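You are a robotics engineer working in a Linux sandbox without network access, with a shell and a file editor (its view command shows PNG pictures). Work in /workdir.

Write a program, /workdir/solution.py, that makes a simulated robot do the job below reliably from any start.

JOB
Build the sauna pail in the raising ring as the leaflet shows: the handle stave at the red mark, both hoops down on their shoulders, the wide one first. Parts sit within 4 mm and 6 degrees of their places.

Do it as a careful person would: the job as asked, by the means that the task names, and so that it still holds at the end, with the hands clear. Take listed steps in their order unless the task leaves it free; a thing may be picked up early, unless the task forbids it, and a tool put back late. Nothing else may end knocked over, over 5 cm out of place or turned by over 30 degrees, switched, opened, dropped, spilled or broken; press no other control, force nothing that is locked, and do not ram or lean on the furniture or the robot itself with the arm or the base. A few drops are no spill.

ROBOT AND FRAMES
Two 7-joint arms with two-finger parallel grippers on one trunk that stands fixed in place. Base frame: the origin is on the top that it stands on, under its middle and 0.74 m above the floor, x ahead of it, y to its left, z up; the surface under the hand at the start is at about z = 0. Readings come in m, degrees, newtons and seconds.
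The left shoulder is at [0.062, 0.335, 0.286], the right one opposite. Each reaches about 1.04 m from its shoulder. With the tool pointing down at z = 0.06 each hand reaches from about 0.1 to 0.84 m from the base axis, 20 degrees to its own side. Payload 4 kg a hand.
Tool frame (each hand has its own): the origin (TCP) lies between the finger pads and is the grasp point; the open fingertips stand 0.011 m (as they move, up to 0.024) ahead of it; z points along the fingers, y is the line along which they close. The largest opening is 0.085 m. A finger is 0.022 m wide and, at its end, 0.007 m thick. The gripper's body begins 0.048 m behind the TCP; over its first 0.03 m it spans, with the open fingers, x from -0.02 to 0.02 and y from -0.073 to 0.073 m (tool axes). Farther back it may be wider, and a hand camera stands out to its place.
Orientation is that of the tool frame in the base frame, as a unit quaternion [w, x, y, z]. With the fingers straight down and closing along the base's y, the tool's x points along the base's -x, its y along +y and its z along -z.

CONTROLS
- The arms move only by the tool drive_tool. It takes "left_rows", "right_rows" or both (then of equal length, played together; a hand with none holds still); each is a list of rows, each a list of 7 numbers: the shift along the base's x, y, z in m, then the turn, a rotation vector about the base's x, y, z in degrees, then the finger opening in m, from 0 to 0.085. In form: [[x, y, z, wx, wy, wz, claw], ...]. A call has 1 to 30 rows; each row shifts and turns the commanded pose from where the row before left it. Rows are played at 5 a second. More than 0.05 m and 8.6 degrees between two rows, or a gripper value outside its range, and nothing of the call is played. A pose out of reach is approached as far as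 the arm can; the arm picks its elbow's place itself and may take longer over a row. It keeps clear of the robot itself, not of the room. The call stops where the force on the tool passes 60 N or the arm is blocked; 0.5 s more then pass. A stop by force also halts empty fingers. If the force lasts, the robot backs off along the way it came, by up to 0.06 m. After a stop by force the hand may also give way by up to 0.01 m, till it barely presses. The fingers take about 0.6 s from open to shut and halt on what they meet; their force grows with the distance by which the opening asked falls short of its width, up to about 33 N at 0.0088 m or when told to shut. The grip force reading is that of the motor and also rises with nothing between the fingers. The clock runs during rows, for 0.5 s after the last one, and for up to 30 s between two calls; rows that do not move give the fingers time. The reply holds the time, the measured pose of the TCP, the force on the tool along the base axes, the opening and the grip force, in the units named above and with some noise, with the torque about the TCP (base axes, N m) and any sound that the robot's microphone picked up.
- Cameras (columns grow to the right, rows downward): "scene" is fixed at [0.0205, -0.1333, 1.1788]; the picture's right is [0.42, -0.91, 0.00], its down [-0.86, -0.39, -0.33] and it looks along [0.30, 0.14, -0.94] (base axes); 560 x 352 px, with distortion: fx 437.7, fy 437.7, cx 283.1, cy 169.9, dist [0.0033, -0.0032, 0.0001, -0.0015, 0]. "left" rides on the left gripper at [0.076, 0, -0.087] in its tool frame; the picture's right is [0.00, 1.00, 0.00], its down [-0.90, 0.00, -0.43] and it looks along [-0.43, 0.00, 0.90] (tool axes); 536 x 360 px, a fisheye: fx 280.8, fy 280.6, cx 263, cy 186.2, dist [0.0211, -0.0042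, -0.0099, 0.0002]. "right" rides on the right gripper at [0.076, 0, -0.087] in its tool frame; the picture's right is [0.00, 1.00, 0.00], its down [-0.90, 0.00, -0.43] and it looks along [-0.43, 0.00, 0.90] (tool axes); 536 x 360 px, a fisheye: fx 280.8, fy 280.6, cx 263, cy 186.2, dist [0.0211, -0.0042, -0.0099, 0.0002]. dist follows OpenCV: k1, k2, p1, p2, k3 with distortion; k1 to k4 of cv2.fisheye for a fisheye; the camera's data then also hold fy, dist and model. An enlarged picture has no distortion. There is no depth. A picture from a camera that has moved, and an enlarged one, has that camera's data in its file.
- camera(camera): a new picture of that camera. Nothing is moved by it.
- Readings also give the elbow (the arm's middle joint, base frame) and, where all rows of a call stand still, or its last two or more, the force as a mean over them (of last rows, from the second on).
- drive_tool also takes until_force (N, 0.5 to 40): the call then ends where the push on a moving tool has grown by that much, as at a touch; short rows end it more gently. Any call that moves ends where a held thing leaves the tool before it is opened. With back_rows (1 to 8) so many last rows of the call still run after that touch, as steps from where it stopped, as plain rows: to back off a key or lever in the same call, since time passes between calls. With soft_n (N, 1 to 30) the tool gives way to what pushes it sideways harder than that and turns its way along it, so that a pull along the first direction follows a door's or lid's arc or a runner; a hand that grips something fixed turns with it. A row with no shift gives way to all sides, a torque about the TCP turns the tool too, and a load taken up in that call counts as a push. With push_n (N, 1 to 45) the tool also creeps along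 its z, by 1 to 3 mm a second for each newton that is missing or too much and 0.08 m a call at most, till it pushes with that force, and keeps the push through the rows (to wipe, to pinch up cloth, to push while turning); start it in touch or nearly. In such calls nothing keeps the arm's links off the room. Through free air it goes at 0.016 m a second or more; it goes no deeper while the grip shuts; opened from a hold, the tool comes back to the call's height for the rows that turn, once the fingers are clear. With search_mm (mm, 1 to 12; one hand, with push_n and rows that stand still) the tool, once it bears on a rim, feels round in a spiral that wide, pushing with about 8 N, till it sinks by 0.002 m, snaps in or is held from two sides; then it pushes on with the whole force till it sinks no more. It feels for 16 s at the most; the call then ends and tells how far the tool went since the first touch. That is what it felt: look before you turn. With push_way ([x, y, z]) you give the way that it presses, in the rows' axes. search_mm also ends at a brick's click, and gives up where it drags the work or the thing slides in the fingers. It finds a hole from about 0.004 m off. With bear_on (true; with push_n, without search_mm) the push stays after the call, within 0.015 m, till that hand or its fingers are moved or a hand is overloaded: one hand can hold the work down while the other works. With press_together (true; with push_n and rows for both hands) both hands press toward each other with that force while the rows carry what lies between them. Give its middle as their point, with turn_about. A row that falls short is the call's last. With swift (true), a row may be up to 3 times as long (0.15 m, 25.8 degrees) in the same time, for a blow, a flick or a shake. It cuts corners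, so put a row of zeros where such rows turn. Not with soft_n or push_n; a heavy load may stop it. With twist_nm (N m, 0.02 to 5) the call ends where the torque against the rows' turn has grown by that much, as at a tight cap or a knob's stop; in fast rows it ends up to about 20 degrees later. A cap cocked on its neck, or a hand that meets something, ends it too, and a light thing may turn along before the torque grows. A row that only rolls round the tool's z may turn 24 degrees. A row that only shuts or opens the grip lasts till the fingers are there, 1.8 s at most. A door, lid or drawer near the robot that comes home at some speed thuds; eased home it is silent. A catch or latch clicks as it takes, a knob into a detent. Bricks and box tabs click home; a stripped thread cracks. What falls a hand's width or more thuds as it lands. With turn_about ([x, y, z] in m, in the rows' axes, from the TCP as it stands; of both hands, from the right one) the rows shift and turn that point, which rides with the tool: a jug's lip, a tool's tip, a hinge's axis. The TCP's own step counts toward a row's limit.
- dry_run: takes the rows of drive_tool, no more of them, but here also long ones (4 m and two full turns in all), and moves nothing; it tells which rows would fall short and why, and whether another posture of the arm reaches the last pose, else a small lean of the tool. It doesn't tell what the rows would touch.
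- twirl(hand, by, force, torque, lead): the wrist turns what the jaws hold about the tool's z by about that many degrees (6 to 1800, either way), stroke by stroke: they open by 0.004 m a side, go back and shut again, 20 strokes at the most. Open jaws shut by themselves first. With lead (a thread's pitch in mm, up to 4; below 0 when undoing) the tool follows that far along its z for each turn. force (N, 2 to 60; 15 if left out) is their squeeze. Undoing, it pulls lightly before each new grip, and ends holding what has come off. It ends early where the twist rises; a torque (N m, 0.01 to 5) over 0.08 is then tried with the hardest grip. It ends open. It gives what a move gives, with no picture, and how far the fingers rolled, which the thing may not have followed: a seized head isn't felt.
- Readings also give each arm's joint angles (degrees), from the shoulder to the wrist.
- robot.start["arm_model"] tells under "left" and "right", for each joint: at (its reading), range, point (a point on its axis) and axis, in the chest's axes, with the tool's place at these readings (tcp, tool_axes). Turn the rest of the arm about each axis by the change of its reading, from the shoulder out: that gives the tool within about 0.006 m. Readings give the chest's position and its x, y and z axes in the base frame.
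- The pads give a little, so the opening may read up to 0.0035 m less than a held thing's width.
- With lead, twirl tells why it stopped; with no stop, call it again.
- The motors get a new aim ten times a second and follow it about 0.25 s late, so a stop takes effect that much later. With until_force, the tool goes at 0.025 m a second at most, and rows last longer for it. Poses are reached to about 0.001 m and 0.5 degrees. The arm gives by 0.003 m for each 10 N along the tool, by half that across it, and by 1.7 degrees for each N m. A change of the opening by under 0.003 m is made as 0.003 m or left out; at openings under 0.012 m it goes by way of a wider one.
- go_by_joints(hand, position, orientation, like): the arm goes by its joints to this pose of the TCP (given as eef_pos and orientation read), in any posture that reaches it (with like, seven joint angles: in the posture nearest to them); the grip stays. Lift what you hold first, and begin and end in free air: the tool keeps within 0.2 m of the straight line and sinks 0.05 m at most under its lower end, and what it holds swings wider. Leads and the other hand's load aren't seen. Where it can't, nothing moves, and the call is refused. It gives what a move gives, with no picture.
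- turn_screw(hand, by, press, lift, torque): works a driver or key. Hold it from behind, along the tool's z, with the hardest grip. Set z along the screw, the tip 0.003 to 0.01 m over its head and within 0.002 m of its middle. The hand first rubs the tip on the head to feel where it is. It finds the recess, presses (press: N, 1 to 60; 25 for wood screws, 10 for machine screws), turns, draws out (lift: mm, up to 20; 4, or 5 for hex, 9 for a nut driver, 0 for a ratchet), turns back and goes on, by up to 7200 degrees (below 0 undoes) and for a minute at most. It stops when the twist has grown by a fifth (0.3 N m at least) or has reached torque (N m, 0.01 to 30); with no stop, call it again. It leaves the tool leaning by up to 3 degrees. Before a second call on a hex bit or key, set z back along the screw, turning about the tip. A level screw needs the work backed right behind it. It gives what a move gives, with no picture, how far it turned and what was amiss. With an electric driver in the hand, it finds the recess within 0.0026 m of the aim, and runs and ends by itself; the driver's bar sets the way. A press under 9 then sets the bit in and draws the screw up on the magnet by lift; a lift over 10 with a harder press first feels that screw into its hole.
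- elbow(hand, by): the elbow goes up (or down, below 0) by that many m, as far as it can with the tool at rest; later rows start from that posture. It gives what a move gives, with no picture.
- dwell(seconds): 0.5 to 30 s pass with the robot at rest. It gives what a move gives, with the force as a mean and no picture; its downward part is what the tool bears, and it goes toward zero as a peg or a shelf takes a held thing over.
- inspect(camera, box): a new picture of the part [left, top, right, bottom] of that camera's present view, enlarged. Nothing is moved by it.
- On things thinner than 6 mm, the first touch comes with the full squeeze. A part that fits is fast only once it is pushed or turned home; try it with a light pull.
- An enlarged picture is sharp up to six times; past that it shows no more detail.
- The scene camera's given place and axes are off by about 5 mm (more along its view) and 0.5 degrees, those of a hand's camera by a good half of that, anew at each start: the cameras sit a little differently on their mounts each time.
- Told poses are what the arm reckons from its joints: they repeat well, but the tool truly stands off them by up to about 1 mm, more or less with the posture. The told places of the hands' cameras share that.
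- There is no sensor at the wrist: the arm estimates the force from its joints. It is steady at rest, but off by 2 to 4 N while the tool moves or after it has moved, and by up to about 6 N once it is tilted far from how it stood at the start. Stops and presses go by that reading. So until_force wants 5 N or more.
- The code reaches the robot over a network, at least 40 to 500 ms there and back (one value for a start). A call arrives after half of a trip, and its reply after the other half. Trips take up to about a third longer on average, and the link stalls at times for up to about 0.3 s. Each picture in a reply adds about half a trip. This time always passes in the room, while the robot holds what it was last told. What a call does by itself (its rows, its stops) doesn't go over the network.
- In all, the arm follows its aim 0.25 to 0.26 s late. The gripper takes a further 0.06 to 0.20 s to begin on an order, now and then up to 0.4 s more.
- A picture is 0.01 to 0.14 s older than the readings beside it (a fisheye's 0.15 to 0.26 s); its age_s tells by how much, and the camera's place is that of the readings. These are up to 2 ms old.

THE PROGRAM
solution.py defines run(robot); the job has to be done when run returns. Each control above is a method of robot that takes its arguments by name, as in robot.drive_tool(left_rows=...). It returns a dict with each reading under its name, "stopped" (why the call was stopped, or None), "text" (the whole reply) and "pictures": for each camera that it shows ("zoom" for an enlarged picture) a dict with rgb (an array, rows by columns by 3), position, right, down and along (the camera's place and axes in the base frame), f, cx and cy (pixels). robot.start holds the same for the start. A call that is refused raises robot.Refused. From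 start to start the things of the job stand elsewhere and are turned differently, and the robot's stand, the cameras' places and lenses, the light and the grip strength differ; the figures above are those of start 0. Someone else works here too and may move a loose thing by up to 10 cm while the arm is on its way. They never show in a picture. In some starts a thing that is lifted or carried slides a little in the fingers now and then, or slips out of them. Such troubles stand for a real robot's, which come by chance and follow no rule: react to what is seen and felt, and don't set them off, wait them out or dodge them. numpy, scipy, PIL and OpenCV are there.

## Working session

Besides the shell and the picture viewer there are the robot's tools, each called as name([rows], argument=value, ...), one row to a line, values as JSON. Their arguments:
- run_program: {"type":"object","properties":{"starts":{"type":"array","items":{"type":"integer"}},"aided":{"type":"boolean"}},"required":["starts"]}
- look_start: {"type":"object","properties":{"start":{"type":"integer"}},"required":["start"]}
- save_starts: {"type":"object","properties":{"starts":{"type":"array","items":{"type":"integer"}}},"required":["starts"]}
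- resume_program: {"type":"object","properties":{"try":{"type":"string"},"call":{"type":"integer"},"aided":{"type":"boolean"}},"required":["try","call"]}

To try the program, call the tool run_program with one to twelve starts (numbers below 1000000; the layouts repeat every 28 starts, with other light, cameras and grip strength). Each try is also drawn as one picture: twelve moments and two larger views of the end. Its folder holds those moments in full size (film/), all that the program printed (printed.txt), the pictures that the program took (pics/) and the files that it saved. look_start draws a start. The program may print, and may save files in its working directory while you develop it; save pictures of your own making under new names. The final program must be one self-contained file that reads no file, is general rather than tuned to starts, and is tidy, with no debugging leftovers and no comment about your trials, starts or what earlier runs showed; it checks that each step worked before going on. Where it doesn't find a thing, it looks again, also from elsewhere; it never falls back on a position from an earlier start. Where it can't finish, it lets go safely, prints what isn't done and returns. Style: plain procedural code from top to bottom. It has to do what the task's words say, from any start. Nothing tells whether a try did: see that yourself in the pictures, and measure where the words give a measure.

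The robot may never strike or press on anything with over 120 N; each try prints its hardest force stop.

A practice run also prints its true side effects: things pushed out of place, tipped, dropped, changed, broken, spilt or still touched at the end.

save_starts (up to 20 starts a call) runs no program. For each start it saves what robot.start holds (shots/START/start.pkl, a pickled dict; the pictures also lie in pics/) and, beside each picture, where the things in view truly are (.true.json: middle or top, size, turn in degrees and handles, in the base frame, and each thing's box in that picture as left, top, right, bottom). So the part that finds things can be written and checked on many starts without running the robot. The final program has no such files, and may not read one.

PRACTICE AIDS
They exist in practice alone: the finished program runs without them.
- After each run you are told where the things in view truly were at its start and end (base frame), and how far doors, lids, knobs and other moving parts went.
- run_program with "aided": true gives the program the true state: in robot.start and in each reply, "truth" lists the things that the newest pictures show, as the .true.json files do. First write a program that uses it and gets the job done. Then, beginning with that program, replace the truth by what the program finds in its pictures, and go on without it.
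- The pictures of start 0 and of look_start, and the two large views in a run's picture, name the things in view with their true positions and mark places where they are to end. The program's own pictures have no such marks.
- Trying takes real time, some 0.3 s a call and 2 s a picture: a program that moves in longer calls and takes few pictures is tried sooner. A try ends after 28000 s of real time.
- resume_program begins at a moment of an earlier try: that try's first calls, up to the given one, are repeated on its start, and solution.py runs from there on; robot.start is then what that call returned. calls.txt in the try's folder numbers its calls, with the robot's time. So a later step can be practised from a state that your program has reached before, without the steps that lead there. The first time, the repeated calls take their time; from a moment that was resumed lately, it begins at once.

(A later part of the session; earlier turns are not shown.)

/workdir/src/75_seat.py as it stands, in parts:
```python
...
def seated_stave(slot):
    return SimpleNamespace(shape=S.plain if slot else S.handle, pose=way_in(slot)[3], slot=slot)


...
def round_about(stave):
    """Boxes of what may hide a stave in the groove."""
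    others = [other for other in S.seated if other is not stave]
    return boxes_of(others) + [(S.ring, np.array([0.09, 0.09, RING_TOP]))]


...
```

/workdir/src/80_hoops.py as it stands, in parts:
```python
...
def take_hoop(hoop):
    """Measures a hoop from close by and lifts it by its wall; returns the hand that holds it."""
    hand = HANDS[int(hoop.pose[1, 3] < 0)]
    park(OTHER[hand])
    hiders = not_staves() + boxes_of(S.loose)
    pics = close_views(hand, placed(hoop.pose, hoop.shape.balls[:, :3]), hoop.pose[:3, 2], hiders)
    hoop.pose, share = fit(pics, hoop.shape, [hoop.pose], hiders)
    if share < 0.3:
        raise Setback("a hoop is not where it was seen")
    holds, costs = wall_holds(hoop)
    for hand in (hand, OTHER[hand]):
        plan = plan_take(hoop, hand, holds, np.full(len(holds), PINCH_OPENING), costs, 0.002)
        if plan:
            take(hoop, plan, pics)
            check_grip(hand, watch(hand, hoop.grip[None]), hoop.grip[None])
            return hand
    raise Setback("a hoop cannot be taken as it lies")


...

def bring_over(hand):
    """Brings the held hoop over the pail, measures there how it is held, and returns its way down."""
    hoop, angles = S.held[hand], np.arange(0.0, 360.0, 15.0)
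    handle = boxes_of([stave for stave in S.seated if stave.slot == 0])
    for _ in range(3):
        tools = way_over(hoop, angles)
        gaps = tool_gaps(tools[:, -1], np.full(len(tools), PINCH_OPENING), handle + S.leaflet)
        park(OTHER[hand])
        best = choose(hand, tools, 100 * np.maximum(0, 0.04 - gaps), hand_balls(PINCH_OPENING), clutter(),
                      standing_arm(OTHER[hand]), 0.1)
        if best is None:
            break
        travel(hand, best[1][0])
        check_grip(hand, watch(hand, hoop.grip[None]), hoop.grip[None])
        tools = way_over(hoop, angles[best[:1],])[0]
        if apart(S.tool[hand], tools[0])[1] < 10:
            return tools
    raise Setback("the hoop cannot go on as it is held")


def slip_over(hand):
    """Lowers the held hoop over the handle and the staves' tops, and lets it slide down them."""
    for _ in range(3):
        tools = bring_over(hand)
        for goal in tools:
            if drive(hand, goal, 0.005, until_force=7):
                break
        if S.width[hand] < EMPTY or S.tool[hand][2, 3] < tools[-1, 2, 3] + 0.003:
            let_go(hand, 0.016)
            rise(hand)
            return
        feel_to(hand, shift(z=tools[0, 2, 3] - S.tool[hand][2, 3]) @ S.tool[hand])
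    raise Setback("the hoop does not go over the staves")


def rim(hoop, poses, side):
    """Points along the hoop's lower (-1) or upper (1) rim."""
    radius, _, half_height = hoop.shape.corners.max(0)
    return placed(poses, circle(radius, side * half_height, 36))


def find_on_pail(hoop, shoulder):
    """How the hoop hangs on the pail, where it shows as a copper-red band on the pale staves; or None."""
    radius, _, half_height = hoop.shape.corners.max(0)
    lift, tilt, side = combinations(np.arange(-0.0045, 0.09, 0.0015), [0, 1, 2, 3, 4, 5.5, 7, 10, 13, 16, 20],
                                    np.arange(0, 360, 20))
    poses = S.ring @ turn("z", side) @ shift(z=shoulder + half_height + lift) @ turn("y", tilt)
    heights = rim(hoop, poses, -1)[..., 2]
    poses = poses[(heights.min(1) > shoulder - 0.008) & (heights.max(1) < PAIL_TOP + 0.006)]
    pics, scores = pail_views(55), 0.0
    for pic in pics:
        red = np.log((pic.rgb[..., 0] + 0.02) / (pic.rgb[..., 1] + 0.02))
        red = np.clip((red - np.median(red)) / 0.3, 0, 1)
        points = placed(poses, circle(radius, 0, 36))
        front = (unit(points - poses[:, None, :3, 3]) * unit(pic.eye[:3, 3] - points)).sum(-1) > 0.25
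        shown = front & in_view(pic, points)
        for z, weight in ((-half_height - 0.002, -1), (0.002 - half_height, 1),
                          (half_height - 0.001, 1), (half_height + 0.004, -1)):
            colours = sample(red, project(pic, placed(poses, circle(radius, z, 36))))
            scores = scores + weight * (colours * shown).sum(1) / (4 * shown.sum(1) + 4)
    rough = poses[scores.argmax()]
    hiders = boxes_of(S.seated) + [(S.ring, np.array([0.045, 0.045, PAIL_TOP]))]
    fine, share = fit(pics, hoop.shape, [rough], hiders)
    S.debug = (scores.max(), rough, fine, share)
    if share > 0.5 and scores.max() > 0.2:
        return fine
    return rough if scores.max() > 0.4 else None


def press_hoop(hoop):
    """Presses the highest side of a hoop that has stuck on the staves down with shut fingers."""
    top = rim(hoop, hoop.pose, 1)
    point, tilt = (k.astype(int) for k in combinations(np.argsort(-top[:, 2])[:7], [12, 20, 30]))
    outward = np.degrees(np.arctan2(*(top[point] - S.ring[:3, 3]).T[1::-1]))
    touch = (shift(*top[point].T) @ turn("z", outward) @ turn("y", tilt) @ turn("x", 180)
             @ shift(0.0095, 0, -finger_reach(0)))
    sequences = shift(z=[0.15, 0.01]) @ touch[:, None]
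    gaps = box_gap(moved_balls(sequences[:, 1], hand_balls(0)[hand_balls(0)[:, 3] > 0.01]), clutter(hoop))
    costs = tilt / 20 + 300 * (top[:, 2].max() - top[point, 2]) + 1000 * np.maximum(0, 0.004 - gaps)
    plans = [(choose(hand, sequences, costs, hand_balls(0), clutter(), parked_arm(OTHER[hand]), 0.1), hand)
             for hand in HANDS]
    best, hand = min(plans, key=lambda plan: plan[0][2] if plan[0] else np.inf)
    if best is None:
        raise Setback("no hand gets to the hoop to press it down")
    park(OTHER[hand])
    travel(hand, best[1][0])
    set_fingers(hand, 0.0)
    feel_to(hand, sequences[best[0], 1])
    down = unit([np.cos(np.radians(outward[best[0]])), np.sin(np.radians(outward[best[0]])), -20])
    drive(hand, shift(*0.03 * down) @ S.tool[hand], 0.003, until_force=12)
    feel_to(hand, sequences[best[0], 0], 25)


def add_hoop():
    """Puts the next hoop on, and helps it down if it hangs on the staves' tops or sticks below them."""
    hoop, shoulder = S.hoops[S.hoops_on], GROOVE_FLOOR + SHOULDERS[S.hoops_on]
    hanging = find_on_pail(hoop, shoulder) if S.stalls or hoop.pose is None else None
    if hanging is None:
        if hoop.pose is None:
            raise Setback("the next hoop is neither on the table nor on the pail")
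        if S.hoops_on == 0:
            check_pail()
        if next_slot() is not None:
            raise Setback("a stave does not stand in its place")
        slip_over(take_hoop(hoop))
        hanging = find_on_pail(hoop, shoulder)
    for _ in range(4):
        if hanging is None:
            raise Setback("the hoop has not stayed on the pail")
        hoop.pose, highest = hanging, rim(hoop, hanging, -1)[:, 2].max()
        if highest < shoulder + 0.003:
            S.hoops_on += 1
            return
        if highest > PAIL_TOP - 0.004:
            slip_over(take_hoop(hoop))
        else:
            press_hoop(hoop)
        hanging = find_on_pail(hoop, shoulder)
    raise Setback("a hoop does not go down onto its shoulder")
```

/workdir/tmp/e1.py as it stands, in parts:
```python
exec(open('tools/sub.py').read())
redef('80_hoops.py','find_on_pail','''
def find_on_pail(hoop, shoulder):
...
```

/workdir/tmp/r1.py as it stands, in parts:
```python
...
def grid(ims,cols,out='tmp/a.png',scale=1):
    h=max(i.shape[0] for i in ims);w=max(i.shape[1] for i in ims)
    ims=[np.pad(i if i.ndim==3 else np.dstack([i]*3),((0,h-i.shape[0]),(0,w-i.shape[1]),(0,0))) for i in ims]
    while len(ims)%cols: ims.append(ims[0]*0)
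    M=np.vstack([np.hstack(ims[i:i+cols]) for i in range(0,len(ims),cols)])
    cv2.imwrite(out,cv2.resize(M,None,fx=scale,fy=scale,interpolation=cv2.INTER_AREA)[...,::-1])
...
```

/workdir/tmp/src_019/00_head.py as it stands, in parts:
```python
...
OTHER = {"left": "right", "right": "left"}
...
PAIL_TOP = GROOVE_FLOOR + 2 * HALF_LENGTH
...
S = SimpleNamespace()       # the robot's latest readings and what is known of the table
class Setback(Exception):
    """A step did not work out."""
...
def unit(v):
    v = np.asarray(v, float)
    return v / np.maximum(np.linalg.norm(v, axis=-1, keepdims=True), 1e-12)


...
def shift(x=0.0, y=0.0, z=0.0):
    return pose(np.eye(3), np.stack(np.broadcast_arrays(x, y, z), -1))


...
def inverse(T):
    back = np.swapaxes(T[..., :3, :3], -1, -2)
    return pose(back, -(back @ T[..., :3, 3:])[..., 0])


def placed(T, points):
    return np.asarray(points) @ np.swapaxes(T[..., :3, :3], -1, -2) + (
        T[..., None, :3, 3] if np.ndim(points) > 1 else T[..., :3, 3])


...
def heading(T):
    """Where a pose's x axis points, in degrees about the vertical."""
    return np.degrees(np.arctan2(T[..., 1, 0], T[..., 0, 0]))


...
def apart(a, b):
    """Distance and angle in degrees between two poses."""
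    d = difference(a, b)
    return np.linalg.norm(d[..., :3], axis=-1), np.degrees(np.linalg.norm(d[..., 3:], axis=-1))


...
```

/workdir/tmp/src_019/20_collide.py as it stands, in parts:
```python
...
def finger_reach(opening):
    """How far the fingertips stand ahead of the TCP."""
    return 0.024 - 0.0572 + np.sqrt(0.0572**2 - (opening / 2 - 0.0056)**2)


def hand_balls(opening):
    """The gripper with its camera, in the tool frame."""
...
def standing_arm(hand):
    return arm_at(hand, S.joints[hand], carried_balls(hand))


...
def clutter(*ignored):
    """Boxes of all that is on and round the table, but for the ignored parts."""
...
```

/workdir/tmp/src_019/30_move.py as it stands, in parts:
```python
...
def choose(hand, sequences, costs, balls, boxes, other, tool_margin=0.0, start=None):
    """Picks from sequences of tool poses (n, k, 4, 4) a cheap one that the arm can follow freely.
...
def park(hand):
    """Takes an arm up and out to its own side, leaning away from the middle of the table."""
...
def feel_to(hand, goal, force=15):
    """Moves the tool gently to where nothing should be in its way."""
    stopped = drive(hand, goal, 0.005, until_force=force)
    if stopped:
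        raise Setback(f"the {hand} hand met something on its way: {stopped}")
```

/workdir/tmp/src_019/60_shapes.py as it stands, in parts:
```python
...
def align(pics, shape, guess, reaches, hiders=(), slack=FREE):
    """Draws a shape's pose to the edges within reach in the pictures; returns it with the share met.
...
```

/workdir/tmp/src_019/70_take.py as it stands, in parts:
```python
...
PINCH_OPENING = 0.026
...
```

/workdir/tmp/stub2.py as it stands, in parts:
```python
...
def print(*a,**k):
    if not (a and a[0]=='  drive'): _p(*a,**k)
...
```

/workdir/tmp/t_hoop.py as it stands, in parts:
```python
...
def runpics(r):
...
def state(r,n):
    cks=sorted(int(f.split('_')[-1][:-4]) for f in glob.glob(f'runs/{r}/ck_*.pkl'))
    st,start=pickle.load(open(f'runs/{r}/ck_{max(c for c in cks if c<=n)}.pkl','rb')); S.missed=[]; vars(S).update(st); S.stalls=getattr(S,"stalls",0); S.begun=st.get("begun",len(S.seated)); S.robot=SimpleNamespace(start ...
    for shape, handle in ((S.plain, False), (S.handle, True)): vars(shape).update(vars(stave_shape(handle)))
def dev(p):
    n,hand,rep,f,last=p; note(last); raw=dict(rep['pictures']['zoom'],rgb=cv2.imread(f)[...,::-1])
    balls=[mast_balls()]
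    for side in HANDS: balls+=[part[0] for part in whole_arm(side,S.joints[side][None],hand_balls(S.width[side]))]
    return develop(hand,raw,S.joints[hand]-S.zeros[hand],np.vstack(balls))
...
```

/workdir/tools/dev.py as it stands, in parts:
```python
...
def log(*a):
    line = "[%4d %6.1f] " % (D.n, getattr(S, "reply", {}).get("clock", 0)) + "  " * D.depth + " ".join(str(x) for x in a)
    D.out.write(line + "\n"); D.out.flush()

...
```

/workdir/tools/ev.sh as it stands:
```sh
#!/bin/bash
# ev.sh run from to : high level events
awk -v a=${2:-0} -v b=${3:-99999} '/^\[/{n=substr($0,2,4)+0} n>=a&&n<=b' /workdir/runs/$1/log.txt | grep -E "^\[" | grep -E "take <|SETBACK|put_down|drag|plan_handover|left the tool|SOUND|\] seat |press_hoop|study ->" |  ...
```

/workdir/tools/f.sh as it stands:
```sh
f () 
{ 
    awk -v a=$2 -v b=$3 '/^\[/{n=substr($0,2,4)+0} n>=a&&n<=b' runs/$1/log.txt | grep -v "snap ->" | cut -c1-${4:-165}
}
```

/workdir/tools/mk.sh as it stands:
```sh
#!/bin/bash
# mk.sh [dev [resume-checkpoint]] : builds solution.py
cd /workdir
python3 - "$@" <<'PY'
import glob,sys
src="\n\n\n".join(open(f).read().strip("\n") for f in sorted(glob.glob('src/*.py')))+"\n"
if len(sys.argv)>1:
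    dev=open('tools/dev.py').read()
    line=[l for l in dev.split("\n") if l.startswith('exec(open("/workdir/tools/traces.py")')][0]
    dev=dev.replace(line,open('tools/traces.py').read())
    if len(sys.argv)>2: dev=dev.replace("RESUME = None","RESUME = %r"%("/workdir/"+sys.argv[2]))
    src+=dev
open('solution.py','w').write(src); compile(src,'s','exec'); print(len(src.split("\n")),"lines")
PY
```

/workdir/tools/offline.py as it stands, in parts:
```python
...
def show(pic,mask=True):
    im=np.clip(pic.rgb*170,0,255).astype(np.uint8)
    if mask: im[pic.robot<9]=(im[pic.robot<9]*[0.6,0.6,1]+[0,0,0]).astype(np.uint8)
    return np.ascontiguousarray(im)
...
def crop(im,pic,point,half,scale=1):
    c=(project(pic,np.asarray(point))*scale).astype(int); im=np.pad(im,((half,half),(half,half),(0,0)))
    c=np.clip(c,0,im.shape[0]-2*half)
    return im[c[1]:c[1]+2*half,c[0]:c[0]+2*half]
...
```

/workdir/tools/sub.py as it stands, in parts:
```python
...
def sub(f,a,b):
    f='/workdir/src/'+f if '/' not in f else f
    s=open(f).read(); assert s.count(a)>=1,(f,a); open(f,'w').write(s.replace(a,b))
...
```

```bash
cd /workdir && cat > tmp/e2.py <<'EOF'
exec(open('tools/sub.py').read())
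sub('80_hoops.py','''    S.debug = (scores.max(), rough, fine, share)
    if share > 0.5 and''','''    if share > 0.45 and''')
sub('80_hoops.py','''def press_hoop(hoop):
    """Presses the highest side of a hoop that has stuck on the staves down with shut fingers."""''','''def press_hoop(hoop, overlap):
    """Presses the highest side of a stuck hoop down with shut fingers that reach this far over its rim."""''')
sub('80_hoops.py','@ shift(0.0095, 0, -finger_reach(0)))','@ shift(0.011 - overlap, 0, -finger_reach(0)))')
sub('80_hoops.py','''    for _ in range(4):
        if hanging is None:
            raise Setback("the hoop has not stayed on the pail")
        hoop.pose, highest = hanging, rim(hoop, hanging, -1)[:, 2].max()
        if highest < shoulder + 0.003:
            S.hoops_on += 1
            return
        if highest > PAIL_TOP - 0.004:
            slip_over(take_hoop(hoop))
        else:
            press_hoop(hoop)
''','''    for attempt in range(4):
        if hanging is None:
            raise Setback("the hoop has not stayed on the pail")
        hoop.pose, heights = hanging, rim(hoop, hanging, -1)[:, 2]
        if heights.mean() < shoulder + 0.0015 + 0.0005 * attempt and hanging[2, 2] > np.cos(np.radians(5)):
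            S.hoops_on += 1
            return
        if heights.max() > PAIL_TOP - 0.004:
            slip_over(take_hoop(hoop))
        else:
            press_hoop(hoop, 0.0018 + 0.0006 * attempt)
''')
EOF
python3 tmp/e2.py; tools/mk.sh dev runs/019_start78/ck_401.pkl; cat tools/dev.py; grep -n "" runs/019_start78/calls.txt | sed -n 436,450p | cut -c1-150; tools/ev.sh 019_start74 500 650
```

```text
2325 lines


# ================================================================ development wrapper
import pickle, os, traceback, copy
D = SimpleNamespace(calls=[], n=0, depth=0, out=None, truth={}, offline=False, start=None)
RESUME = None
np.set_printoptions(precision=4, suppress=True, linewidth=200)

def log(*a):
    line = "[%4d %6.1f] " % (D.n, getattr(S, "reply", {}).get("clock", 0)) + "  " * D.depth + " ".join(str(x) for x in a)
    D.out.write(line + "\n"); D.out.flush()

def slim(reply):
    r = dict(reply)
    if r.get("pictures"):
        r["pictures"] = {k: {a: b for a, b in v.items() if a != "rgb"} for k, v in r["pictures"].items()}
    return r

class Spy:
    def __init__(self, robot, start):
        self.robot, self.start, self.Refused = robot, start, robot.Refused
    def __getattr__(self, name):
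        def call(**kw):
            if S.reply["clock"] > CLOCK: log("CLOCK CAP"); raise Enough()
            try:
                reply = getattr(self.robot, name)(**kw)
            except self.Refused as e:
                D.n += 1; D.calls.append((name, kw, str(e))); log("REFUSED", name, e); raise
            D.n += 1
            D.calls.append((name, kw, slim(reply)))
            if reply.get("truth"): D.truth = reply["truth"]
            if name == "drive_tool":
                for h in HANDS:
                    if h + "_rows" in kw:
                        s = np.array(kw[h + "_rows"])
                        log("drive", h[0], (s[:, :3].sum(0) * 1000).round(1), s[:, 3:6].sum(0).round(1), "claw", s[-1, 6], {k: v for k, v in kw.items() if "rows" not in k or k == "back_rows"} or "",
                            "F", reply[h + "_contact_force"], "w", reply[h + "_grip_width"], reply["stopped"] or "")
            elif reply.get("stopped"): log(name, "STOPPED", reply["stopped"])
            text = reply.get("text", "")
            for word in ("thud", "click", "crack", "sound", "heard"):
                if word in text: log("SOUND", [l for l in text.split("\n") if word in l]); break
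            return reply
        return call

def true_off(T, shape):
    if not D.truth: return ""
    c = placed(T, [0, 0, 0.036 if shape is S.handle else 0])
    t = min(D.truth, key=lambda t: np.linalg.norm(t["centre"] - c))
    return "truth %s %s tilt %s (mine %.0f)" % (t["name"], ((t["centre"] - c) * 1000).round(0), t.get("tilt"), np.degrees(np.arccos(T[2, 2])))

def brief(x):
    if isinstance(x, SimpleNamespace):
        if hasattr(x, "rgb"): return "pic"
        if hasattr(x, "shape") and getattr(x, "pose", None) is not None:
            return "<%s %s z%.2f>" % ("handle" if x.shape is S.handle else "stave" if x.shape is S.plain else "part", x.pose[:3, 3].round(3), x.pose[2, 2])
        if hasattr(x, "hold"): return "<plan %s open %.3f cost %.1f %s>" % (x.hand, x.opening, x.cost, "direct" if getattr(x, "direct", 0) else "")
        return "ns"
    if isinstance(x, (list, tuple)): return "[" + ",".join(brief(y) for y in x[:4]) + "]"
    if isinstance(x, np.ndarray): return "array" if x.size > 7 else str(x)
    if isinstance(x, (float, np.floating)): return "%.4f" % x
    return str(x)[:40]

def traced(name, after=None, quiet=False):
    inner = globals().get(name)
    if inner is None: return
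    def outer(*a, **k):
        if not quiet: log(name, *map(brief, a))
        D.depth += 1; t0 = time.process_time()
        try:
            r = inner(*a, **k)
        except Setback as e:
            if not getattr(e, "told", 0): e.told = 1; log("!!SETBACK in", name, e)
            raise
        finally:
            D.depth -= 1
        if after: log(name, "->", after(r, *a), "(%.1fs)" % (time.process_time() - t0))
        return r
    globals()[name] = outer

def checkpoint():
    if not D.offline:
        state = {k: v for k, v in vars(S).items() if k not in ("robot", "ring_pics")}
        pickle.dump((state, D.start), open("ck_%d.pkl" % D.n, "wb")); pickle.dump(D.calls, open("calls.pkl", "wb"))
    log("CHECKPOINT seated", len(S.seated), "hoops", S.hoops_on)

def world(*a):
    return "\n" + "\n".join("      %s %.2f %s" % (brief(p), getattr(p, "share", 0), true_off(p.pose, p.shape)) for p in S.loose + S.hoops[S.hoops_on:] + list(S.racks.values()) if p.pose is not None)

exec(open("/workdir/tools/traces.py").read()) if os.path.exists("/workdir/tools/traces.py") else print("no traces")
_run = run

def run(robot):
    D.out = open(os.devnull if D.offline else "log.txt", "w") if D.out is None else D.out
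    D.truth = robot.start.get("truth")
    try:
        if RESUME:
            state, D.start = pickle.load(open(RESUME, "rb")); vars(S).update(state)
            D.n = int(RESUME.split("_")[-1][:-4]); S.robot = Spy(robot, D.start); D.calls.append(("resume", RESUME, slim(robot.start)))
            note(robot.start); resumed()
        else:
            D.start = slim(robot.start); D.start["pictures"] = {k: dict(v, rgb=np.zeros(v["rgb"].shape[:2] + (0,))) for k, v in robot.start["pictures"].items()}
            D.calls.append(("start", None, D.start)); _run(Spy(robot, robot.start))
    except Enough:
        pass
    except Exception:
        log(traceback.format_exc()); print(traceback.format_exc()[-600:])
        if D.offline: raise
    finally:
        if not D.offline: pickle.dump(D.calls, open("calls.pkl", "wb"))
    print("seated", len(S.seated), "hoops", S.hoops_on, "setbacks", S.stalls, "clock", S.reply["clock"], "calls", D.n)
436:436 1375.2 s drive_tool
437:437 1376.7 s drive_tool
438:438 1377.8 s drive_tool
439:439 1379.1 s drive_tool
440:440 1380.4 s drive_tool
441:441 1382.9 s drive_tool
442:442 1388.8 s go_by_joints
443:443 1392.7 s go_by_joints
444:444 1393.2 s inspect
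445:445 1407.1 s go_by_joints
446:446 1419.9 s go_by_joints
447:447 1420.4 s inspect
448:448 1422.2 s drive_tool
449:449 1435.0 s go_by_joints
450:450 1442.8 s go_by_joints
[ 519 1600.5] take <part [ 0.527 -0.46 0.006] z1.00> <plan right open 0.026 cost -1.2 > 
[ 569 1766.6] !!SETBACK in slip_over the hoop does not go over the staves
[ 571 1768.9] put_down right
[ 605 1942.6] take <part [0.159 0.099 0.007] z1.00> <plan left open 0.026 cost 1.0 > 
```

```bash
cd /workdir && . tools/f.sh; f 019_start74 515 605 170
```

```text
[ 515 1593.5] find_on_pail -> z 0.0530 tilt 1 [] (0.3s)
[ 515 1593.5] CHECKPOINT seated 11 hoops 1
[ 515 1593.5] take_hoop <part [ 0.527 -0.46   0.008] z1.00>
[ 519 1600.5]   take <part [ 0.527 -0.46   0.006] z1.00> <plan right open 0.026 cost -1.2 > [pic,pic]
[ 521 1604.0]     drive r [0. 0. 0.] [0. 0. 0.] claw 0.026  F [0.9, -3.5, 1.3] w 0.0256 
[ 523 1605.1]     drive r [  -0.    -0.3 -110. ] [-0.  -0.1 -0.2] claw 0.026 {'until_force': 15} F [-0.4, -1.6, -0.7] w 0.0256 
[ 524 1610.8]     drive r [  0.8   0.1 -34.6] [-0.2 -0.3  0.2] claw 0.026 {'until_force': 15} F [2.0, -1.8, 1.3] w 0.0256 
[ 525 1612.9]     drive r [0. 0. 0.] [0. 0. 0.] claw 0.0  F [1.9, -1.6, 1.0] w 0.0032 
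[ 526 1614.4]     drive r [  0.    0.  148.8] [0. 0. 0.] claw 0.0 {'until_force': 25} F [0.9, -2.6, -0.4] w 0.0032 
[ 527 1621.1]     drive r [ 0.   0.  34.7] [0. 0. 0.] claw 0.0 {'until_force': 25} F [1.5, -2.7, -2.0] w 0.0032 
[ 531 1632.5]   check_grip right [pic,pic] array
[ 531 1632.5]   check_grip -> 6.7 mm 2.2 deg  (4.0s)
[ 531 1632.5] slip_over right
[ 538 1662.4]   check_grip right [pic,pic] array
[ 538 1662.4]   check_grip -> 4.6 mm 1.2 deg  (0.1s)
[ 539 1662.4]   drive r [ 0.1  2.6 -4.8] [ 1.1  0.4 -0.6] claw 0.0 {'until_force': 7} F [0.9, -1.1, -0.1] w 0.0032 
[ 540 1664.7]   drive r [  -0.4   -0.2 -104.8] [-0.   0.1  0.1] claw 0.0 {'until_force': 7} F [0.2, -3.2, -0.4] w 0.0032 
[ 541 1669.6]   drive r [-12.9  -0.1 -19.9] [-0.   0.1  0.1] claw 0.0 {'until_force': 7} F [0.6, -2.4, 1.0] w 0.0032 
[ 542 1671.3]   drive r [ -0.1   0.8 -20.1] [-0.   0.1  0.1] claw 0.0 {'until_force': 7} F [-1.4, -4.2, 2.2] w 0.0032 
[ 543 1673.0]   drive r [ 0.1 -3.9 -2.6] [-0.   0.  -0.5] claw 0.0 {'until_force': 7} F [0.8, -3.2, 4.7] w 0.0027 
[ 544 1673.8]   drive r [-0.6 -2.6 -8.7] [2.5 0.  0.2] claw 0.0 {'until_force': 7} F [0.9, -1.1, 2.0] w 0.0027 stopped in row 3 (right hand): the force on the tool change
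[ 545 1675.2]   drive r [  0.    0.  148.8] [0. 0. 0.] claw 0.0 {'until_force': 15} F [-0.6, -3.1, -1.2] w 0.0032 
[ 550 1704.6]   check_grip right [pic,pic] array
[ 550 1704.6]   check_grip -> 0.9 mm 2.6 deg  (0.1s)
[ 551 1704.6]   drive r [-0.   0.9 -0.2] [-0.6 -0.3 -0.3] claw 0.0 {'until_force': 7} F [2.2, -3.8, 0.4] w 0.0032 
[ 552 1706.8]   drive r [   0.1    0.  -104.9] [-0.  -0.2 -0.3] claw 0.0 {'until_force': 7} F [0.7, -3.7, 0.9] w 0.0032 
[ 553 1711.7]   drive r [-13.4  -0.9 -19.7] [ 0.2  0.1 -0.3] claw 0.0 {'until_force': 7} F [2.3, -2.1, -2.1] w 0.0032 
[ 554 1713.4]   drive r [  0.4   1.8 -20.1] [-0.  -0.   0.2] claw 0.0 {'until_force': 7} F [-1.3, -2.4, 0.4] w 0.0032 
[ 555 1715.1]   drive r [ 0.1 -4.8 -3.3] [-0.  -0.   0.2] claw 0.0 {'until_force': 7} F [-0.1, -0.4, 0.9] w 0.0027 
[ 556 1716.2]   drive r [-0.2 -1.8 -8.2] [ 2.7 -0.   0.3] claw 0.0 {'until_force': 7} F [1.1, -1.7, 1.9] w 0.0027 stopped in row 3 (right hand): the force on the tool cha
[ 557 1717.4]   drive r [  0.    0.  148.1] [0. 0. 0.] claw 0.0 {'until_force': 15} F [1.0, -2.3, -3.1] w 0.0032 
[ 562 1747.0]   check_grip right [pic,pic] array
[ 562 1747.0]   check_grip -> 0.6 mm 9.2 deg  (0.1s)
[ 563 1747.0]   drive r [ 0.1 -0.1  0.3] [ 0.1 -0.   0.1] claw 0.0 {'until_force': 7} F [0.3, -1.2, 0.4] w 0.0032 
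[ 564 1749.2]   drive r [   0.1   -0.1 -104.8] [ 0.1 -0.   0.1] claw 0.0 {'until_force': 7} F [2.9, -2.6, 0.6] w 0.0032 
[ 565 1754.1]   drive r [-13.3  -0.1 -19.5] [-0.2 -0.1  0.1] claw 0.0 {'until_force': 7} F [2.1, -3.5, -0.1] w 0.0032 
[ 566 1755.8]   drive r [  0.7   1.  -20.4] [-0.2 -0.1  0. ] claw 0.0 {'until_force': 7} F [1.6, -1.0, 2.4] w 0.0032 
[ 567 1757.4]   drive r [-0.2 -4.2 -3.1] [ 0.2  0.4 -0.1] claw 0.0 {'until_force': 7} F [0.1, 0.7, 3.3] w 0.0027 
[ 568 1758.5]   drive r [ 0.3 -2.8 -8.4] [ 3.1 -0.1 -0.1] claw 0.0 {'until_force': 7} F [-0.4, -2.5, 0.8] w 0.0027 stopped in row 3 (right hand): the force on the tool ch
[ 569 1759.9]   drive r [  0.    0.  149.3] [0. 0. 0.] claw 0.0 {'until_force': 15} F [-0.1, -2.4, -1.2] w 0.0032 
[ 569 1766.6]   !!SETBACK in slip_over the hoop does not go over the staves
[ 569 1766.6] free_hands
[ 570 1766.6]   drive l [0. 0. 0.] [0. 0. 0.] claw 0.026  F [0.1, -1.1, -2.4] w 0.026 
[ 571 1767.8]   drive r [0. 0. 0.] [0. 0. 0.] claw 0.0  F [0.6, -2.7, -1.0] w 0.0032 
[ 571 1768.9]   put_down right
[ 575 1784.7]     drive r [  -0.3    0.1 -145.3] [ 0.  -0.1 -0.1] claw 0.0 {'until_force': 7} F [0.9, -1.2, -2.2] w 0.0032 
[ 576 1791.3]     drive r [-0.   0.  -4.8] [ 0. -0. -0.] claw 0.0 {'until_force': 7} F [2.0, -1.5, 1.2] w 0.0032 
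[ 577 1792.2]     drive r [0. 0. 0.] [0. 0. 0.] claw 0.0212  F [2.3, -1.2, 1.1] w 0.0208 
[ 578 1793.7]     drive r [ 0.8 -1.9 39.9] [0. 0. 0.] claw 0.0212 {'until_force': 20} F [0.6, -1.2, -0.9] w 0.0208 
[ 579 1796.0]     drive r [ 0.   0.  93.5] [0. 0. 0.] claw 0.0212 {'until_force': 25} F [-1.4, -0.6, -1.2] w 0.0208 
[ 579 1800.5] survey
[ 594 1852.0] survey -> 
      <part [0.16  0.098 0.007] z1.00> 0.00 
      <part [ 0.336  0.229 -0.   ] z1.00> 0.42 
      <part [ 0.335 -0.351 -0.   ] z1.00> 0.50  (21.2s)
[ 594 1852.0] CHECKPOINT seated 11 hoops 1
[ 594 1852.0] find_on_pail <part [0.16  0.098 0.007] z1.00> 0.0960
[ 600 1919.1] find_on_pail -> None [] (0.2s)
[ 600 1919.1] take_hoop <part [0.16  0.098 0.007] z1.00>
[ 605 1942.6]   take <part [0.159 0.099 0.007] z1.00> <plan left open 0.026 cost 1.0 > [pic,pic]
```

```bash
cd /workdir && cat > tmp/t_74.py <<'EOF'
exec(open('tmp/t_hoop.py').read())
r='019_start74'; P=runpics(r); ims=[]
for n in (515,600,643):
    state(r,n)
    two=[q for q in P if q[0]<=n][-2:]; pics=[dev(p) for p in two]
    S.seated=staves=[seated_stave(k) for k in range(11)]
    out=[]
    for s in S.seated:
        T,sh=align(pics,s.shape.crown,s.pose,(0.005,0.004,0.003,0.002,0.0015,0.001),round_about(s),(0.003,0.003,0.001,0.1,0.1,0.1))
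        top=placed(inverse(s.pose),placed(T,[0,0,0.0575]))-[0,0,0.0575]
        out.append('%d(%d):%.1f,%.1f(%.2f)'%(s.slot,heading(s.pose),top[0]*1000,top[2]*1000,sh))
    print(n,*out)
    if n in (515,600): ims+=[cv2.resize(crop(show(p,False),p,placed(S.ring,[0,0,0.085]),215),(600,600)) for p in pics]
grid(ims,2)
EOF
OMP_NUM_THREADS=1 python3 tmp/t_74.py
```

```text
515 0(0):0.5,-0.2(0.45) 1(32):1.4,-1.1(0.60) 2(65):0.8,-1.0(0.68) 3(98):0.7,-1.0(0.67) 4(130):0.9,-1.0(0.68) 5(163):1.5,-0.9(0.58) 6(-163):2.0,-0.8(0.51) 7(-130):3.1,1.7(0.35) 8(-98):-1.2,-0.6(0.57) 9(-65):7.0,-0.7(0.66) 10(-32):2.9,0.8(0.31)
600 0(0):0.6,0.4(0.36) 1(32):1.0,-0.9(0.57) 2(65):0.5,-0.8(0.65) 3(98):0.5,-0.7(0.67) 4(130):0.8,-0.7(0.66) 5(163):1.4,-0.5(0.55) 6(-163):2.1,-0.5(0.55) 7(-130):2.0,-0.6(0.64) 8(-98):2.3,-0.4(0.62) 9(-65):1.4,-0.4(0.61) 10(-32):3.7,1.1(0.28)
643 0(0):0.4,-0.2(0.41) 1(32):1.3,-1.3(0.55) 2(65):1.0,-1.2(0.68) 3(98):1.0,-1.1(0.68) 4(130):1.5,-1.0(0.64) 5(163):1.4,-0.8(0.52) 6(-163):2.0,-1.0(0.56) 7(-130):1.6,-0.9(0.63) 8(-98):1.7,-0.8(0.65) 9(-65):2.1,-0.8(0.60) 10(-32):0.6,-0.7(0.53)
```

View /workdir/tmp/a.png

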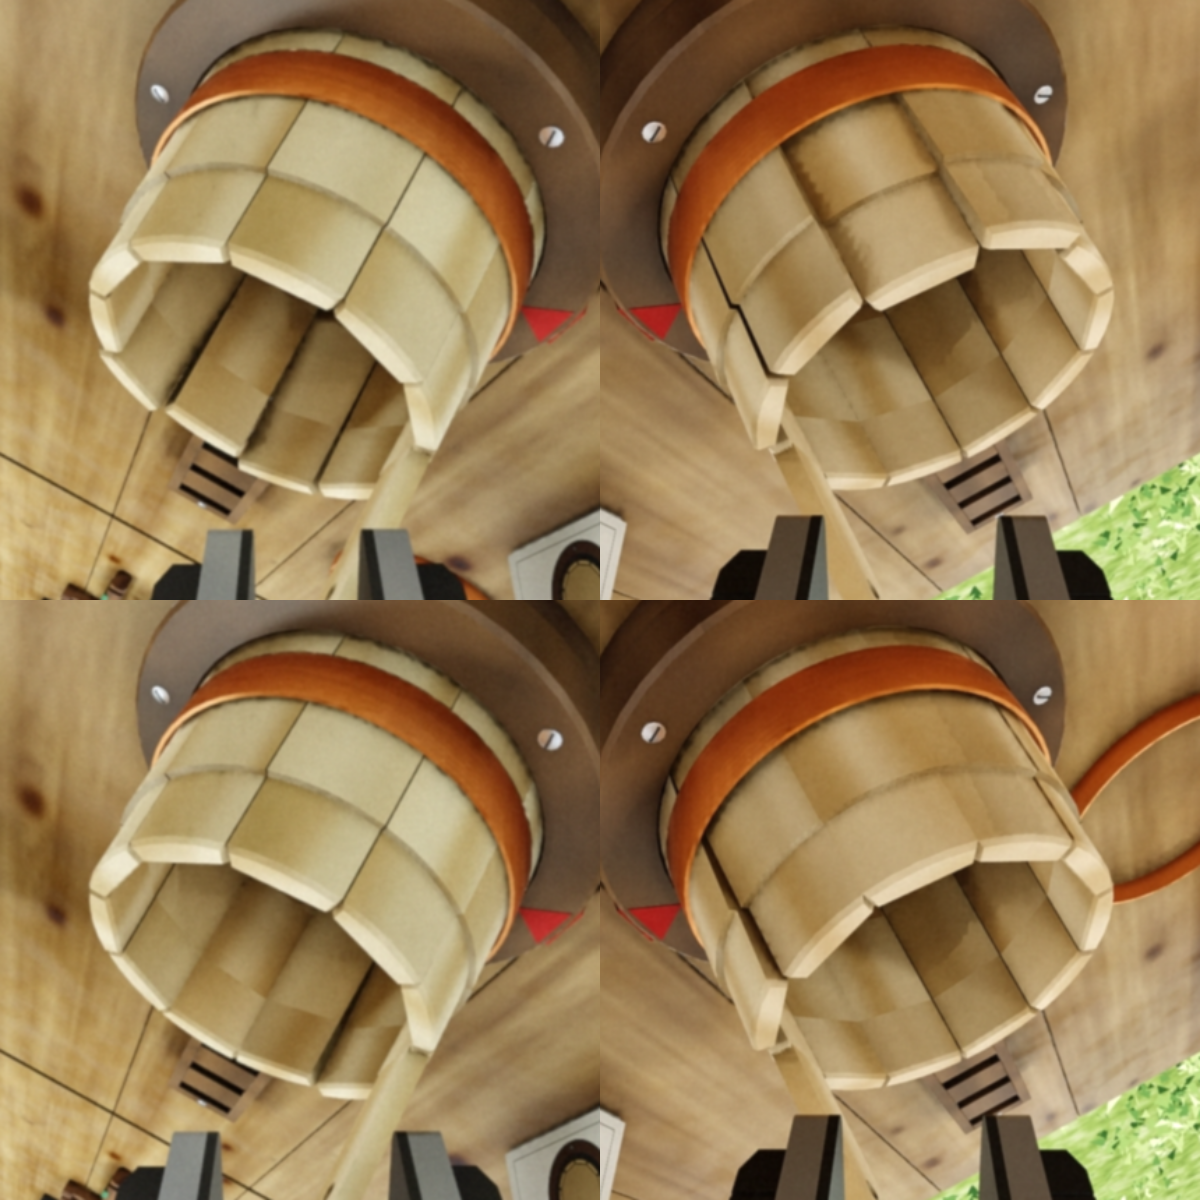

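```bash
cd /workdir && cat > tmp/e3.py <<'EOF'
exec(open('tools/sub.py').read())
sub('80_hoops.py','''def bring_over(hand):
    """Brings the held hoop over the pail, measures there how it is held, and returns its way down."""''','''def bring_over(hand, stuck):
    """Brings the held hoop over the pail, measures there how it is held, and returns its way down.

    The hand keeps away from the poses at which it has stuck, so that the far side gathers those staves in."""''')
sub('80_hoops.py','''        park(OTHER[hand])
        best = choose(hand, tools, 100 * np.maximum(0, 0.04 - gaps), hand_balls(PINCH_OPENING), clutter(),
                      standing_arm(OTHER[hand]), 0.1)
''','''        costs = 100 * np.maximum(0, 0.04 - gaps) - sum(40 * apart(tools[:, -1], T)[0] for T in stuck[-1:])
        park(OTHER[hand])
        best = choose(hand, tools, costs, hand_balls(PINCH_OPENING), clutter(), standing_arm(OTHER[hand]), 0.1)
''')
sub('80_hoops.py','''    for _ in range(3):
        tools = bring_over(hand)
''','''    stuck = []
    for _ in range(3):
        tools = bring_over(hand, stuck)
''')
sub('80_hoops.py','''            return
        feel_to(hand, shift(z=tools[0, 2, 3]''','''            return
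        stuck.append(S.tool[hand])
        feel_to(hand, shift(z=tools[0, 2, 3]''')
EOF
python3 tmp/e3.py; cat src/30_move.py; cat tools/traces.py
```

```text
# ---------------------------------------------------------------- moving

def zero_shift(hand, readings):
    """How the errors in the joints' zeros displace the tool from its told pose."""
    true, told = tool_poses(hand, np.array([readings + S.zeros[hand], readings]))
    return true @ inverse(told)


def note(reply):
    """Keeps the readings of a reply; returns why the call was stopped, if it was."""
    S.reply = reply
    for hand in HANDS:
        w, x, y, z = reply[hand + "_orientation"]
        readings = np.array(reply[hand + "_joint angles"], float)
        S.joints[hand] = readings + S.zeros[hand]
        S.tool[hand] = zero_shift(hand, readings) @ pose(Rotation.from_quat([x, y, z, w]).as_matrix(),
                                                         reply[hand + "_eef_pos"])
        S.width[hand] = reply[hand + "_grip_width"]
    return reply["stopped"]


def drive(hand, goal, step=0.02, **options):
    """Moves the tool along a straight line; returns why it was stopped, if it was."""
    way = difference(S.tool[hand], goal)
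    way[3:] = np.degrees(way[3:])
    count = int(max(np.linalg.norm(way[:3]) / step, np.linalg.norm(way[3:]) / (250 * step))) + 1
    for done in range(0, count, 30):
        rows = [(way / count).tolist() + [S.claw[hand]]] * min(30, count - done)
        stopped = note(S.robot.drive_tool(**{hand + "_rows": rows}, **options))
        if stopped:
            return stopped
    distance, angle = apart(S.tool[hand], goal)
    return "out of reach" if "out of reach" in S.reply["text"] and (distance > 0.002 or angle > 2) else None


def set_fingers(hand, opening):
    S.claw[hand] = float(opening)
    note(S.robot.drive_tool(**{hand + "_rows": [[0.0] * 6 + [S.claw[hand]]] * 2}))


def strays(track, ends):
    """How far tool poses leave the straight line between two others, or tilt more than both."""
    span = ends[1, :3, 3] - ends[0, :3, 3]
    offsets = track[:, :3, 3] - ends[0, :3, 3]
    shares = np.clip(offsets @ span / (span @ span + 1e-9), 0, 1)
    return max(np.linalg.norm(offsets - shares[:, None] * span, axis=1).max(),
               track[:, 2, 2].max() - ends[:, 2, 2].max())


def random_via(hand, start, goal, attempt):
    """A posture somewhere between two others; mostly one with the tool a little over its straight way."""
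    share, limits = S.random.random(), S.arms[hand].limits
    via = start + share * (goal - start) + S.random.normal(0, 6 + attempt / 4, 7)
    if attempt % 5 < 4 - attempt // 100:
        first, last, rough = tool_poses(hand, np.array([start, goal, via]))
        between = first + share * (last - first)
        offset = S.random.normal(0, 0.015 + 0.0007 * attempt, 3)
        wanted = facing(between[:3, 2], rough[:3, 0], between[:3, 3] + [*offset[:2], abs(offset[2])])
        via = settle(hand, via[None], wanted[None])[0][0]
    return np.clip(via, limits[:, 0] + 6, limits[:, 1] - 6)


def joint_path(hand, goal, roundabout):
    """Postures from the present one to the goal, with free straight lines between them.

    A load is kept low, upright and near the straight way, as far as that can be done."""
    start, balls = S.joints[hand], carried_balls(hand)
    boxes, other = obstacles(), standing_arm(OTHER[hand])
    ends = tool_poses(hand, np.array([start, goal]))
    end_gaps = arm_gap(hand, np.array([start, goal]), balls, boxes, other, -0.01)

    def free(a, b, attempt):
        line = np.linspace(a, b, int(np.abs(b - a).max() / 2.5) + 3)
        if roundabout and a is start and b is goal:
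            return False
        if S.held[hand] is not None and strays(tool_poses(hand, line), ends) > 0.05 + 0.0015 * attempt:
            return False
        wanted = np.minimum(0.012, np.minimum(end_gaps[0] - 0.003 + 0.15 * effort(start, line),
                                              end_gaps[1] - 0.003 + 0.15 * effort(goal, line)))
        return all((arm_gap(hand, line[i::4], balls, boxes, other, -0.01) > wanted[i::4]).all()
                   for i in range(min(4, len(line))))

    if free(start, goal, 0):
        return [goal]
    routes = [[start]], [[goal]]
    for attempt in range(400):
        side, via = attempt % 2, random_via(hand, start, goal, attempt)
        near, far = (min(routes[k], key=lambda route: effort(route[-1], via)) for k in (side, 1 - side))
        if free(near[-1], via, attempt):
            routes[side].append(near + [via])
            if free(via, far[-1], attempt):
                path, short = (near + [via] + far[::-1])[::1 - 2 * side], []
                while len(path) > 1:
                    reach = next(k for k in range(len(path) - 1, 0, -1) if k == 1 or free(path[0], path[k], attempt))
                    path = path[reach:]
                    short.append(path[0])
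                return short
    raise NoWay(f"no free way for the {hand} arm")


def swing(hand, goal, splits=4):
    """Goes straight to a posture, in halves if need be; returns whether the robot took the way."""
    line = tool_poses(hand, np.linspace(S.joints[hand], goal, 13) - S.zeros[hand])
    track, halfway = line[:, :3, 3], (S.joints[hand] + goal) / 2
    stray = np.linalg.norm(track - np.linspace(track[0], track[-1], 13), axis=1).max()
    if splits > 1 and (stray > 0.12 or track[:, 2].min() < min(track[0, 2], track[-1, 2]) - 0.03):
        return swing(hand, halfway, splits - 1) and swing(hand, goal, splits - 1)
    x, y, z, w = Rotation.from_matrix(line[-1, :3, :3]).as_quat().tolist()
    try:
        reply = S.robot.go_by_joints(hand=hand, position=track[-1].tolist(),
                                     orientation=[w, x, y, z], like=(goal - S.zeros[hand]).tolist())
    except S.robot.Refused:
        return splits > 0 and swing(hand, halfway, splits - 1) and swing(hand, goal, splits - 1)
    stopped = note(reply)
    if stopped:
        raise Setback(f"the {hand} arm was stopped: {stopped}")
    return np.abs(S.joints[hand] - goal).max() < 30


def travel(hand, goal):
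    """Takes an arm to a posture by a free way, and by another one if the robot refuses that."""
    for attempt in range(5):
        if np.abs(goal - S.joints[hand]).max() < 1.0:
            return
        if all(swing(hand, posture) for posture in joint_path(hand, goal, attempt > 0)):
            return
    raise NoWay(f"the {hand} arm refuses every way")


def choose(hand, sequences, costs, balls, boxes, other, tool_margin=0.0, start=None):
    """Picks from sequences of tool poses (n, k, 4, 4) a cheap one that the arm can follow freely.

    Returns its index, its postures (k, 7) and its whole cost, or None."""
    if not len(sequences):
        return None
    index, joints, strain = postures(hand, sequences[:, -1])
    total = np.asarray(costs)[index] + strain + effort(S.joints[hand] if start is None else start, joints)
    order = np.argsort(total)[:1500]
    for first in range(0, len(order), 100):
        batch = order[first:first + 100]
        posture, good, track = joints[batch], np.ones(len(batch), bool), []
        for k in reversed(range(sequences.shape[1])):
            posture, reached = settle(hand, posture, sequences[index[batch], k])
            good &= reached & (joint_room(hand, posture) > 3)
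            if good.any():
                good[good] = arm_gap(hand, posture[good], balls, boxes, other, tool_margin) > 0.015
            track.insert(0, posture)
        if good.any():
            best = np.argmax(good)
            return index[batch[best]], np.array(track)[:, best], total[batch[best]]
    return None


def park(hand):
    """Takes an arm up and out to its own side, leaning away from the middle of the table."""
    if hand not in S.parked:
        poses = shift(0.34, 0.54 * SIDE[hand], 0.45) @ turn("z", np.arange(0.0, 360.0, 30.0)) @ turn("y", 180)
        middle = np.vstack([mast_balls(), [(0.2, 0.15 * SIDE[hand], 0.6, 0.27)]])
        S.parked[hand] = choose(hand, poses[:, None], np.zeros(12), hand_balls(OPEN), [], middle)[1][0]
    if np.abs(S.joints[hand] - S.parked[hand]).max() > 10:
        travel(hand, S.parked[hand])


def parked_arm(hand):
    return arm_at(hand, S.parked[hand], hand_balls(OPEN))


def feel_to(hand, goal, force=15):
    """Moves the tool gently to where nothing should be in its way."""
    stopped = drive(hand, goal, 0.005, until_force=force)
    if stopped:
        raise Setback(f"the {hand} hand met something on its way: {stopped}")


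LIMIT = 12
CLOCK = 4500
class Enough(BaseException): pass
for _n in "take drag take_hoop slip_over hand_over seat put_down free_hands find_ring press_hoop check_pail".split(): traced(_n)
traced("survey", world)
traced("calibrate", lambda r, *a: "%.2f mm %s" % (r * 1000, S.ring[:2, 3]))
traced("study", lambda r, hand, s: brief(s) + " %.2f " % s.share + true_off(s.pose, s.shape))
traced("next_stave", lambda r: brief(r), True)
traced("plan_handover", lambda r, *a: r is not None, True)
traced("fit", lambda r, pics, shape, *a: "%.2f %s" % (r[1], true_off(r[0], shape)), True) if 0 else None
traced("check_grip", lambda r, hand, *a: "%.1f mm %.1f deg " % (r[0] * 1000, r[1]) + true_off(S.tool[hand] @ S.held[hand].grip, S.held[hand].shape))
traced("stands", lambda r, s, *a: "%s %s" % (r, true_off(s.pose, s.shape)), True)
traced("find_askew", lambda r, s, *a: "%s %.2f %s" % (r, s.share, true_off(s.pose, s.shape)))
traced("snap", lambda r, hand, *a: hand, True)
_add_stave = add_stave
def add_stave():
    checkpoint()
    if len(S.seated) >= LIMIT: raise Enough()
    _add_stave()
def resumed():
    S.missed = getattr(S, "missed", []); S.ring_pics = [0]; S.stock_taken = True; S.stalls = 0; upgrade(); build(); withdraw()
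def upgrade():
    S.begun = getattr(S, "begun", len(S.seated))
    for shape, handle in ((S.plain, False), (S.handle, True)): vars(shape).update(vars(stave_shape(handle)))
_add_hoop = add_hoop
def add_hoop():
    checkpoint(); _add_hoop()
traced("find_on_pail", lambda r, hoop, *a: ("None " if r is None else "z %.4f tilt %.0f " % (r[2, 3], np.degrees(np.arccos(r[2, 2])))) + str([(t["name"], t["centre"], t.get("tilt")) for t in D.truth or [] if "hoop" in t["name"]]))
```

```bash
cd /workdir && tools/mk.sh dev runs/019_start78/ck_464.pkl
```

```text
2329 lines
```

resume_program(try="019_start78", call=447)

```text
start 78: the program ran to its end; ended at 1619 s after 47 calls; force stops 0; side effects: none; picture: runs/020_start78/film.png
truly, at the start (base frame, m): handle stave middle [0.271, 0.45, 0.005], turned -132.0 degrees; pail stave middle [0.285, 0.346, 0.066], turned 90.0 degrees; pail stave middle [0.285, 0.297, 0.066], turned 90.0 degrees; pail stave middle [0.325, 0.278, 0.029], turned 3.0 degrees; pail stave middle [0.285, 0.208, 0.066], turned 90.0 degrees; pail stave middle [0.396, 0.137, 0.007], turned 168.0 degrees; pail stave middle [0.098, -0.151, 0.007], turned 41.0 degrees; pail stave middle [0.285, -0.251, 0.066], turned -90.0 degrees; pail stave middle [0.233, -0.199, 0.058], turned 133.0 degrees; pail stave middle [0.262, -0.385, 0.032], turned 171.0 degrees; pail stave middle [0.22, -0.488, 0.007], turned -128.0 degrees; wide hoop middle [0.486, 0.342, 0.011], turned 107.0 degrees; narrow hoop middle [0.412, -0.302, 0.007], turned 86.0 degrees; leaflet middle [0.594, 0.007, 0.133], turned -89.0 degrees
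truly, at the end (base frame, m): handle stave middle [0.336, -0.009, 0.106], turned 1.0 degrees; pail stave middle [0.205, 0.009, 0.07], turned 163.0 degrees; pail stave middle [0.26, 0.057, 0.07], turned 98.0 degrees; pail stave middle [0.261, -0.076, 0.07], turned -98.0 degrees; pail stave middle [0.226, 0.041, 0.07], turned 131.0 degrees; pail stave middle [0.206, -0.029, 0.07], turned -164.0 degrees; pail stave middle [0.327, -0.045, 0.07], turned -33.0 degrees; pail stave middle [0.298, 0.051, 0.07], turned 66.0 degrees; pail stave middle [0.326, 0.027, 0.07], turned 34.0 degrees; pail stave middle [0.225, -0.061, 0.07], turned -131.0 degrees; pail stave middle [0.298, -0.071, 0.07], turned -65.0 degrees; wide hoop middle [0.27, -0.01, 0.053], turned 131.0 degrees; narrow hoop middle [0.27, -0.011, 0.103], turned 58.0 degrees
seated 11 hoops 2 setbacks 0 clock 1619.2 calls 511
```

```bash
cd /workdir && tools/ev.sh 020_start78 | head; grep find_on runs/020_start78/log.txt; cp tools/traces.py tools/traces_plain.py; cat >> tools/traces.py <<'EOF'
_way_over, _bring_over, _fop = way_over, bring_over, find_on_pail
INJ = SimpleNamespace(off=0.0, pressed=set())
def way_over(hoop, angles):
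    t = _way_over(hoop, angles)
    if INJ.off:
        o = unit((t[:, -1, :3, 3] - S.ring[:3, 3]) * [1, 1, 0])
        t[:, 3:, :3, 3] -= INJ.off * o[:, None]
    return t
def bring_over(hand, stuck):
    INJ.off = 0.0 if stuck else 0.007
    r = _bring_over(hand, stuck); log("side", np.degrees(np.arctan2(*(r[-1, :2, 3] - S.ring[:2, 3])[::-1])).round(0)); return r
def find_on_pail(hoop, shoulder):
    r = _fop(hoop, shoulder)
    if r is not None and shoulder not in INJ.pressed:
        INJ.pressed.add(shoulder); hoop.pose = r
        for o in (0.0018, 0.003): press_hoop(hoop, o)
        r = _fop(hoop, shoulder)
    return r
EOF
tools/mk.sh dev runs/019_start78/ck_464.pkl
```

```text
[ 474 1486.7] take <part [ 0.412 -0.302 0.006] z1.00> <plan right open 0.026 cost -0.5 > 
[ 464 1420.3] find_on_pail ns 0.0420
[ 470 1475.4] find_on_pail -> z 0.0526 tilt 1 [] (0.6s)
[ 501 1555.1] find_on_pail <part [ 0.412 -0.302  0.006] z1.00> 0.0960
[ 508 1602.9] find_on_pail -> z 0.1018 tilt 0 [] (0.4s)
2347 lines
```

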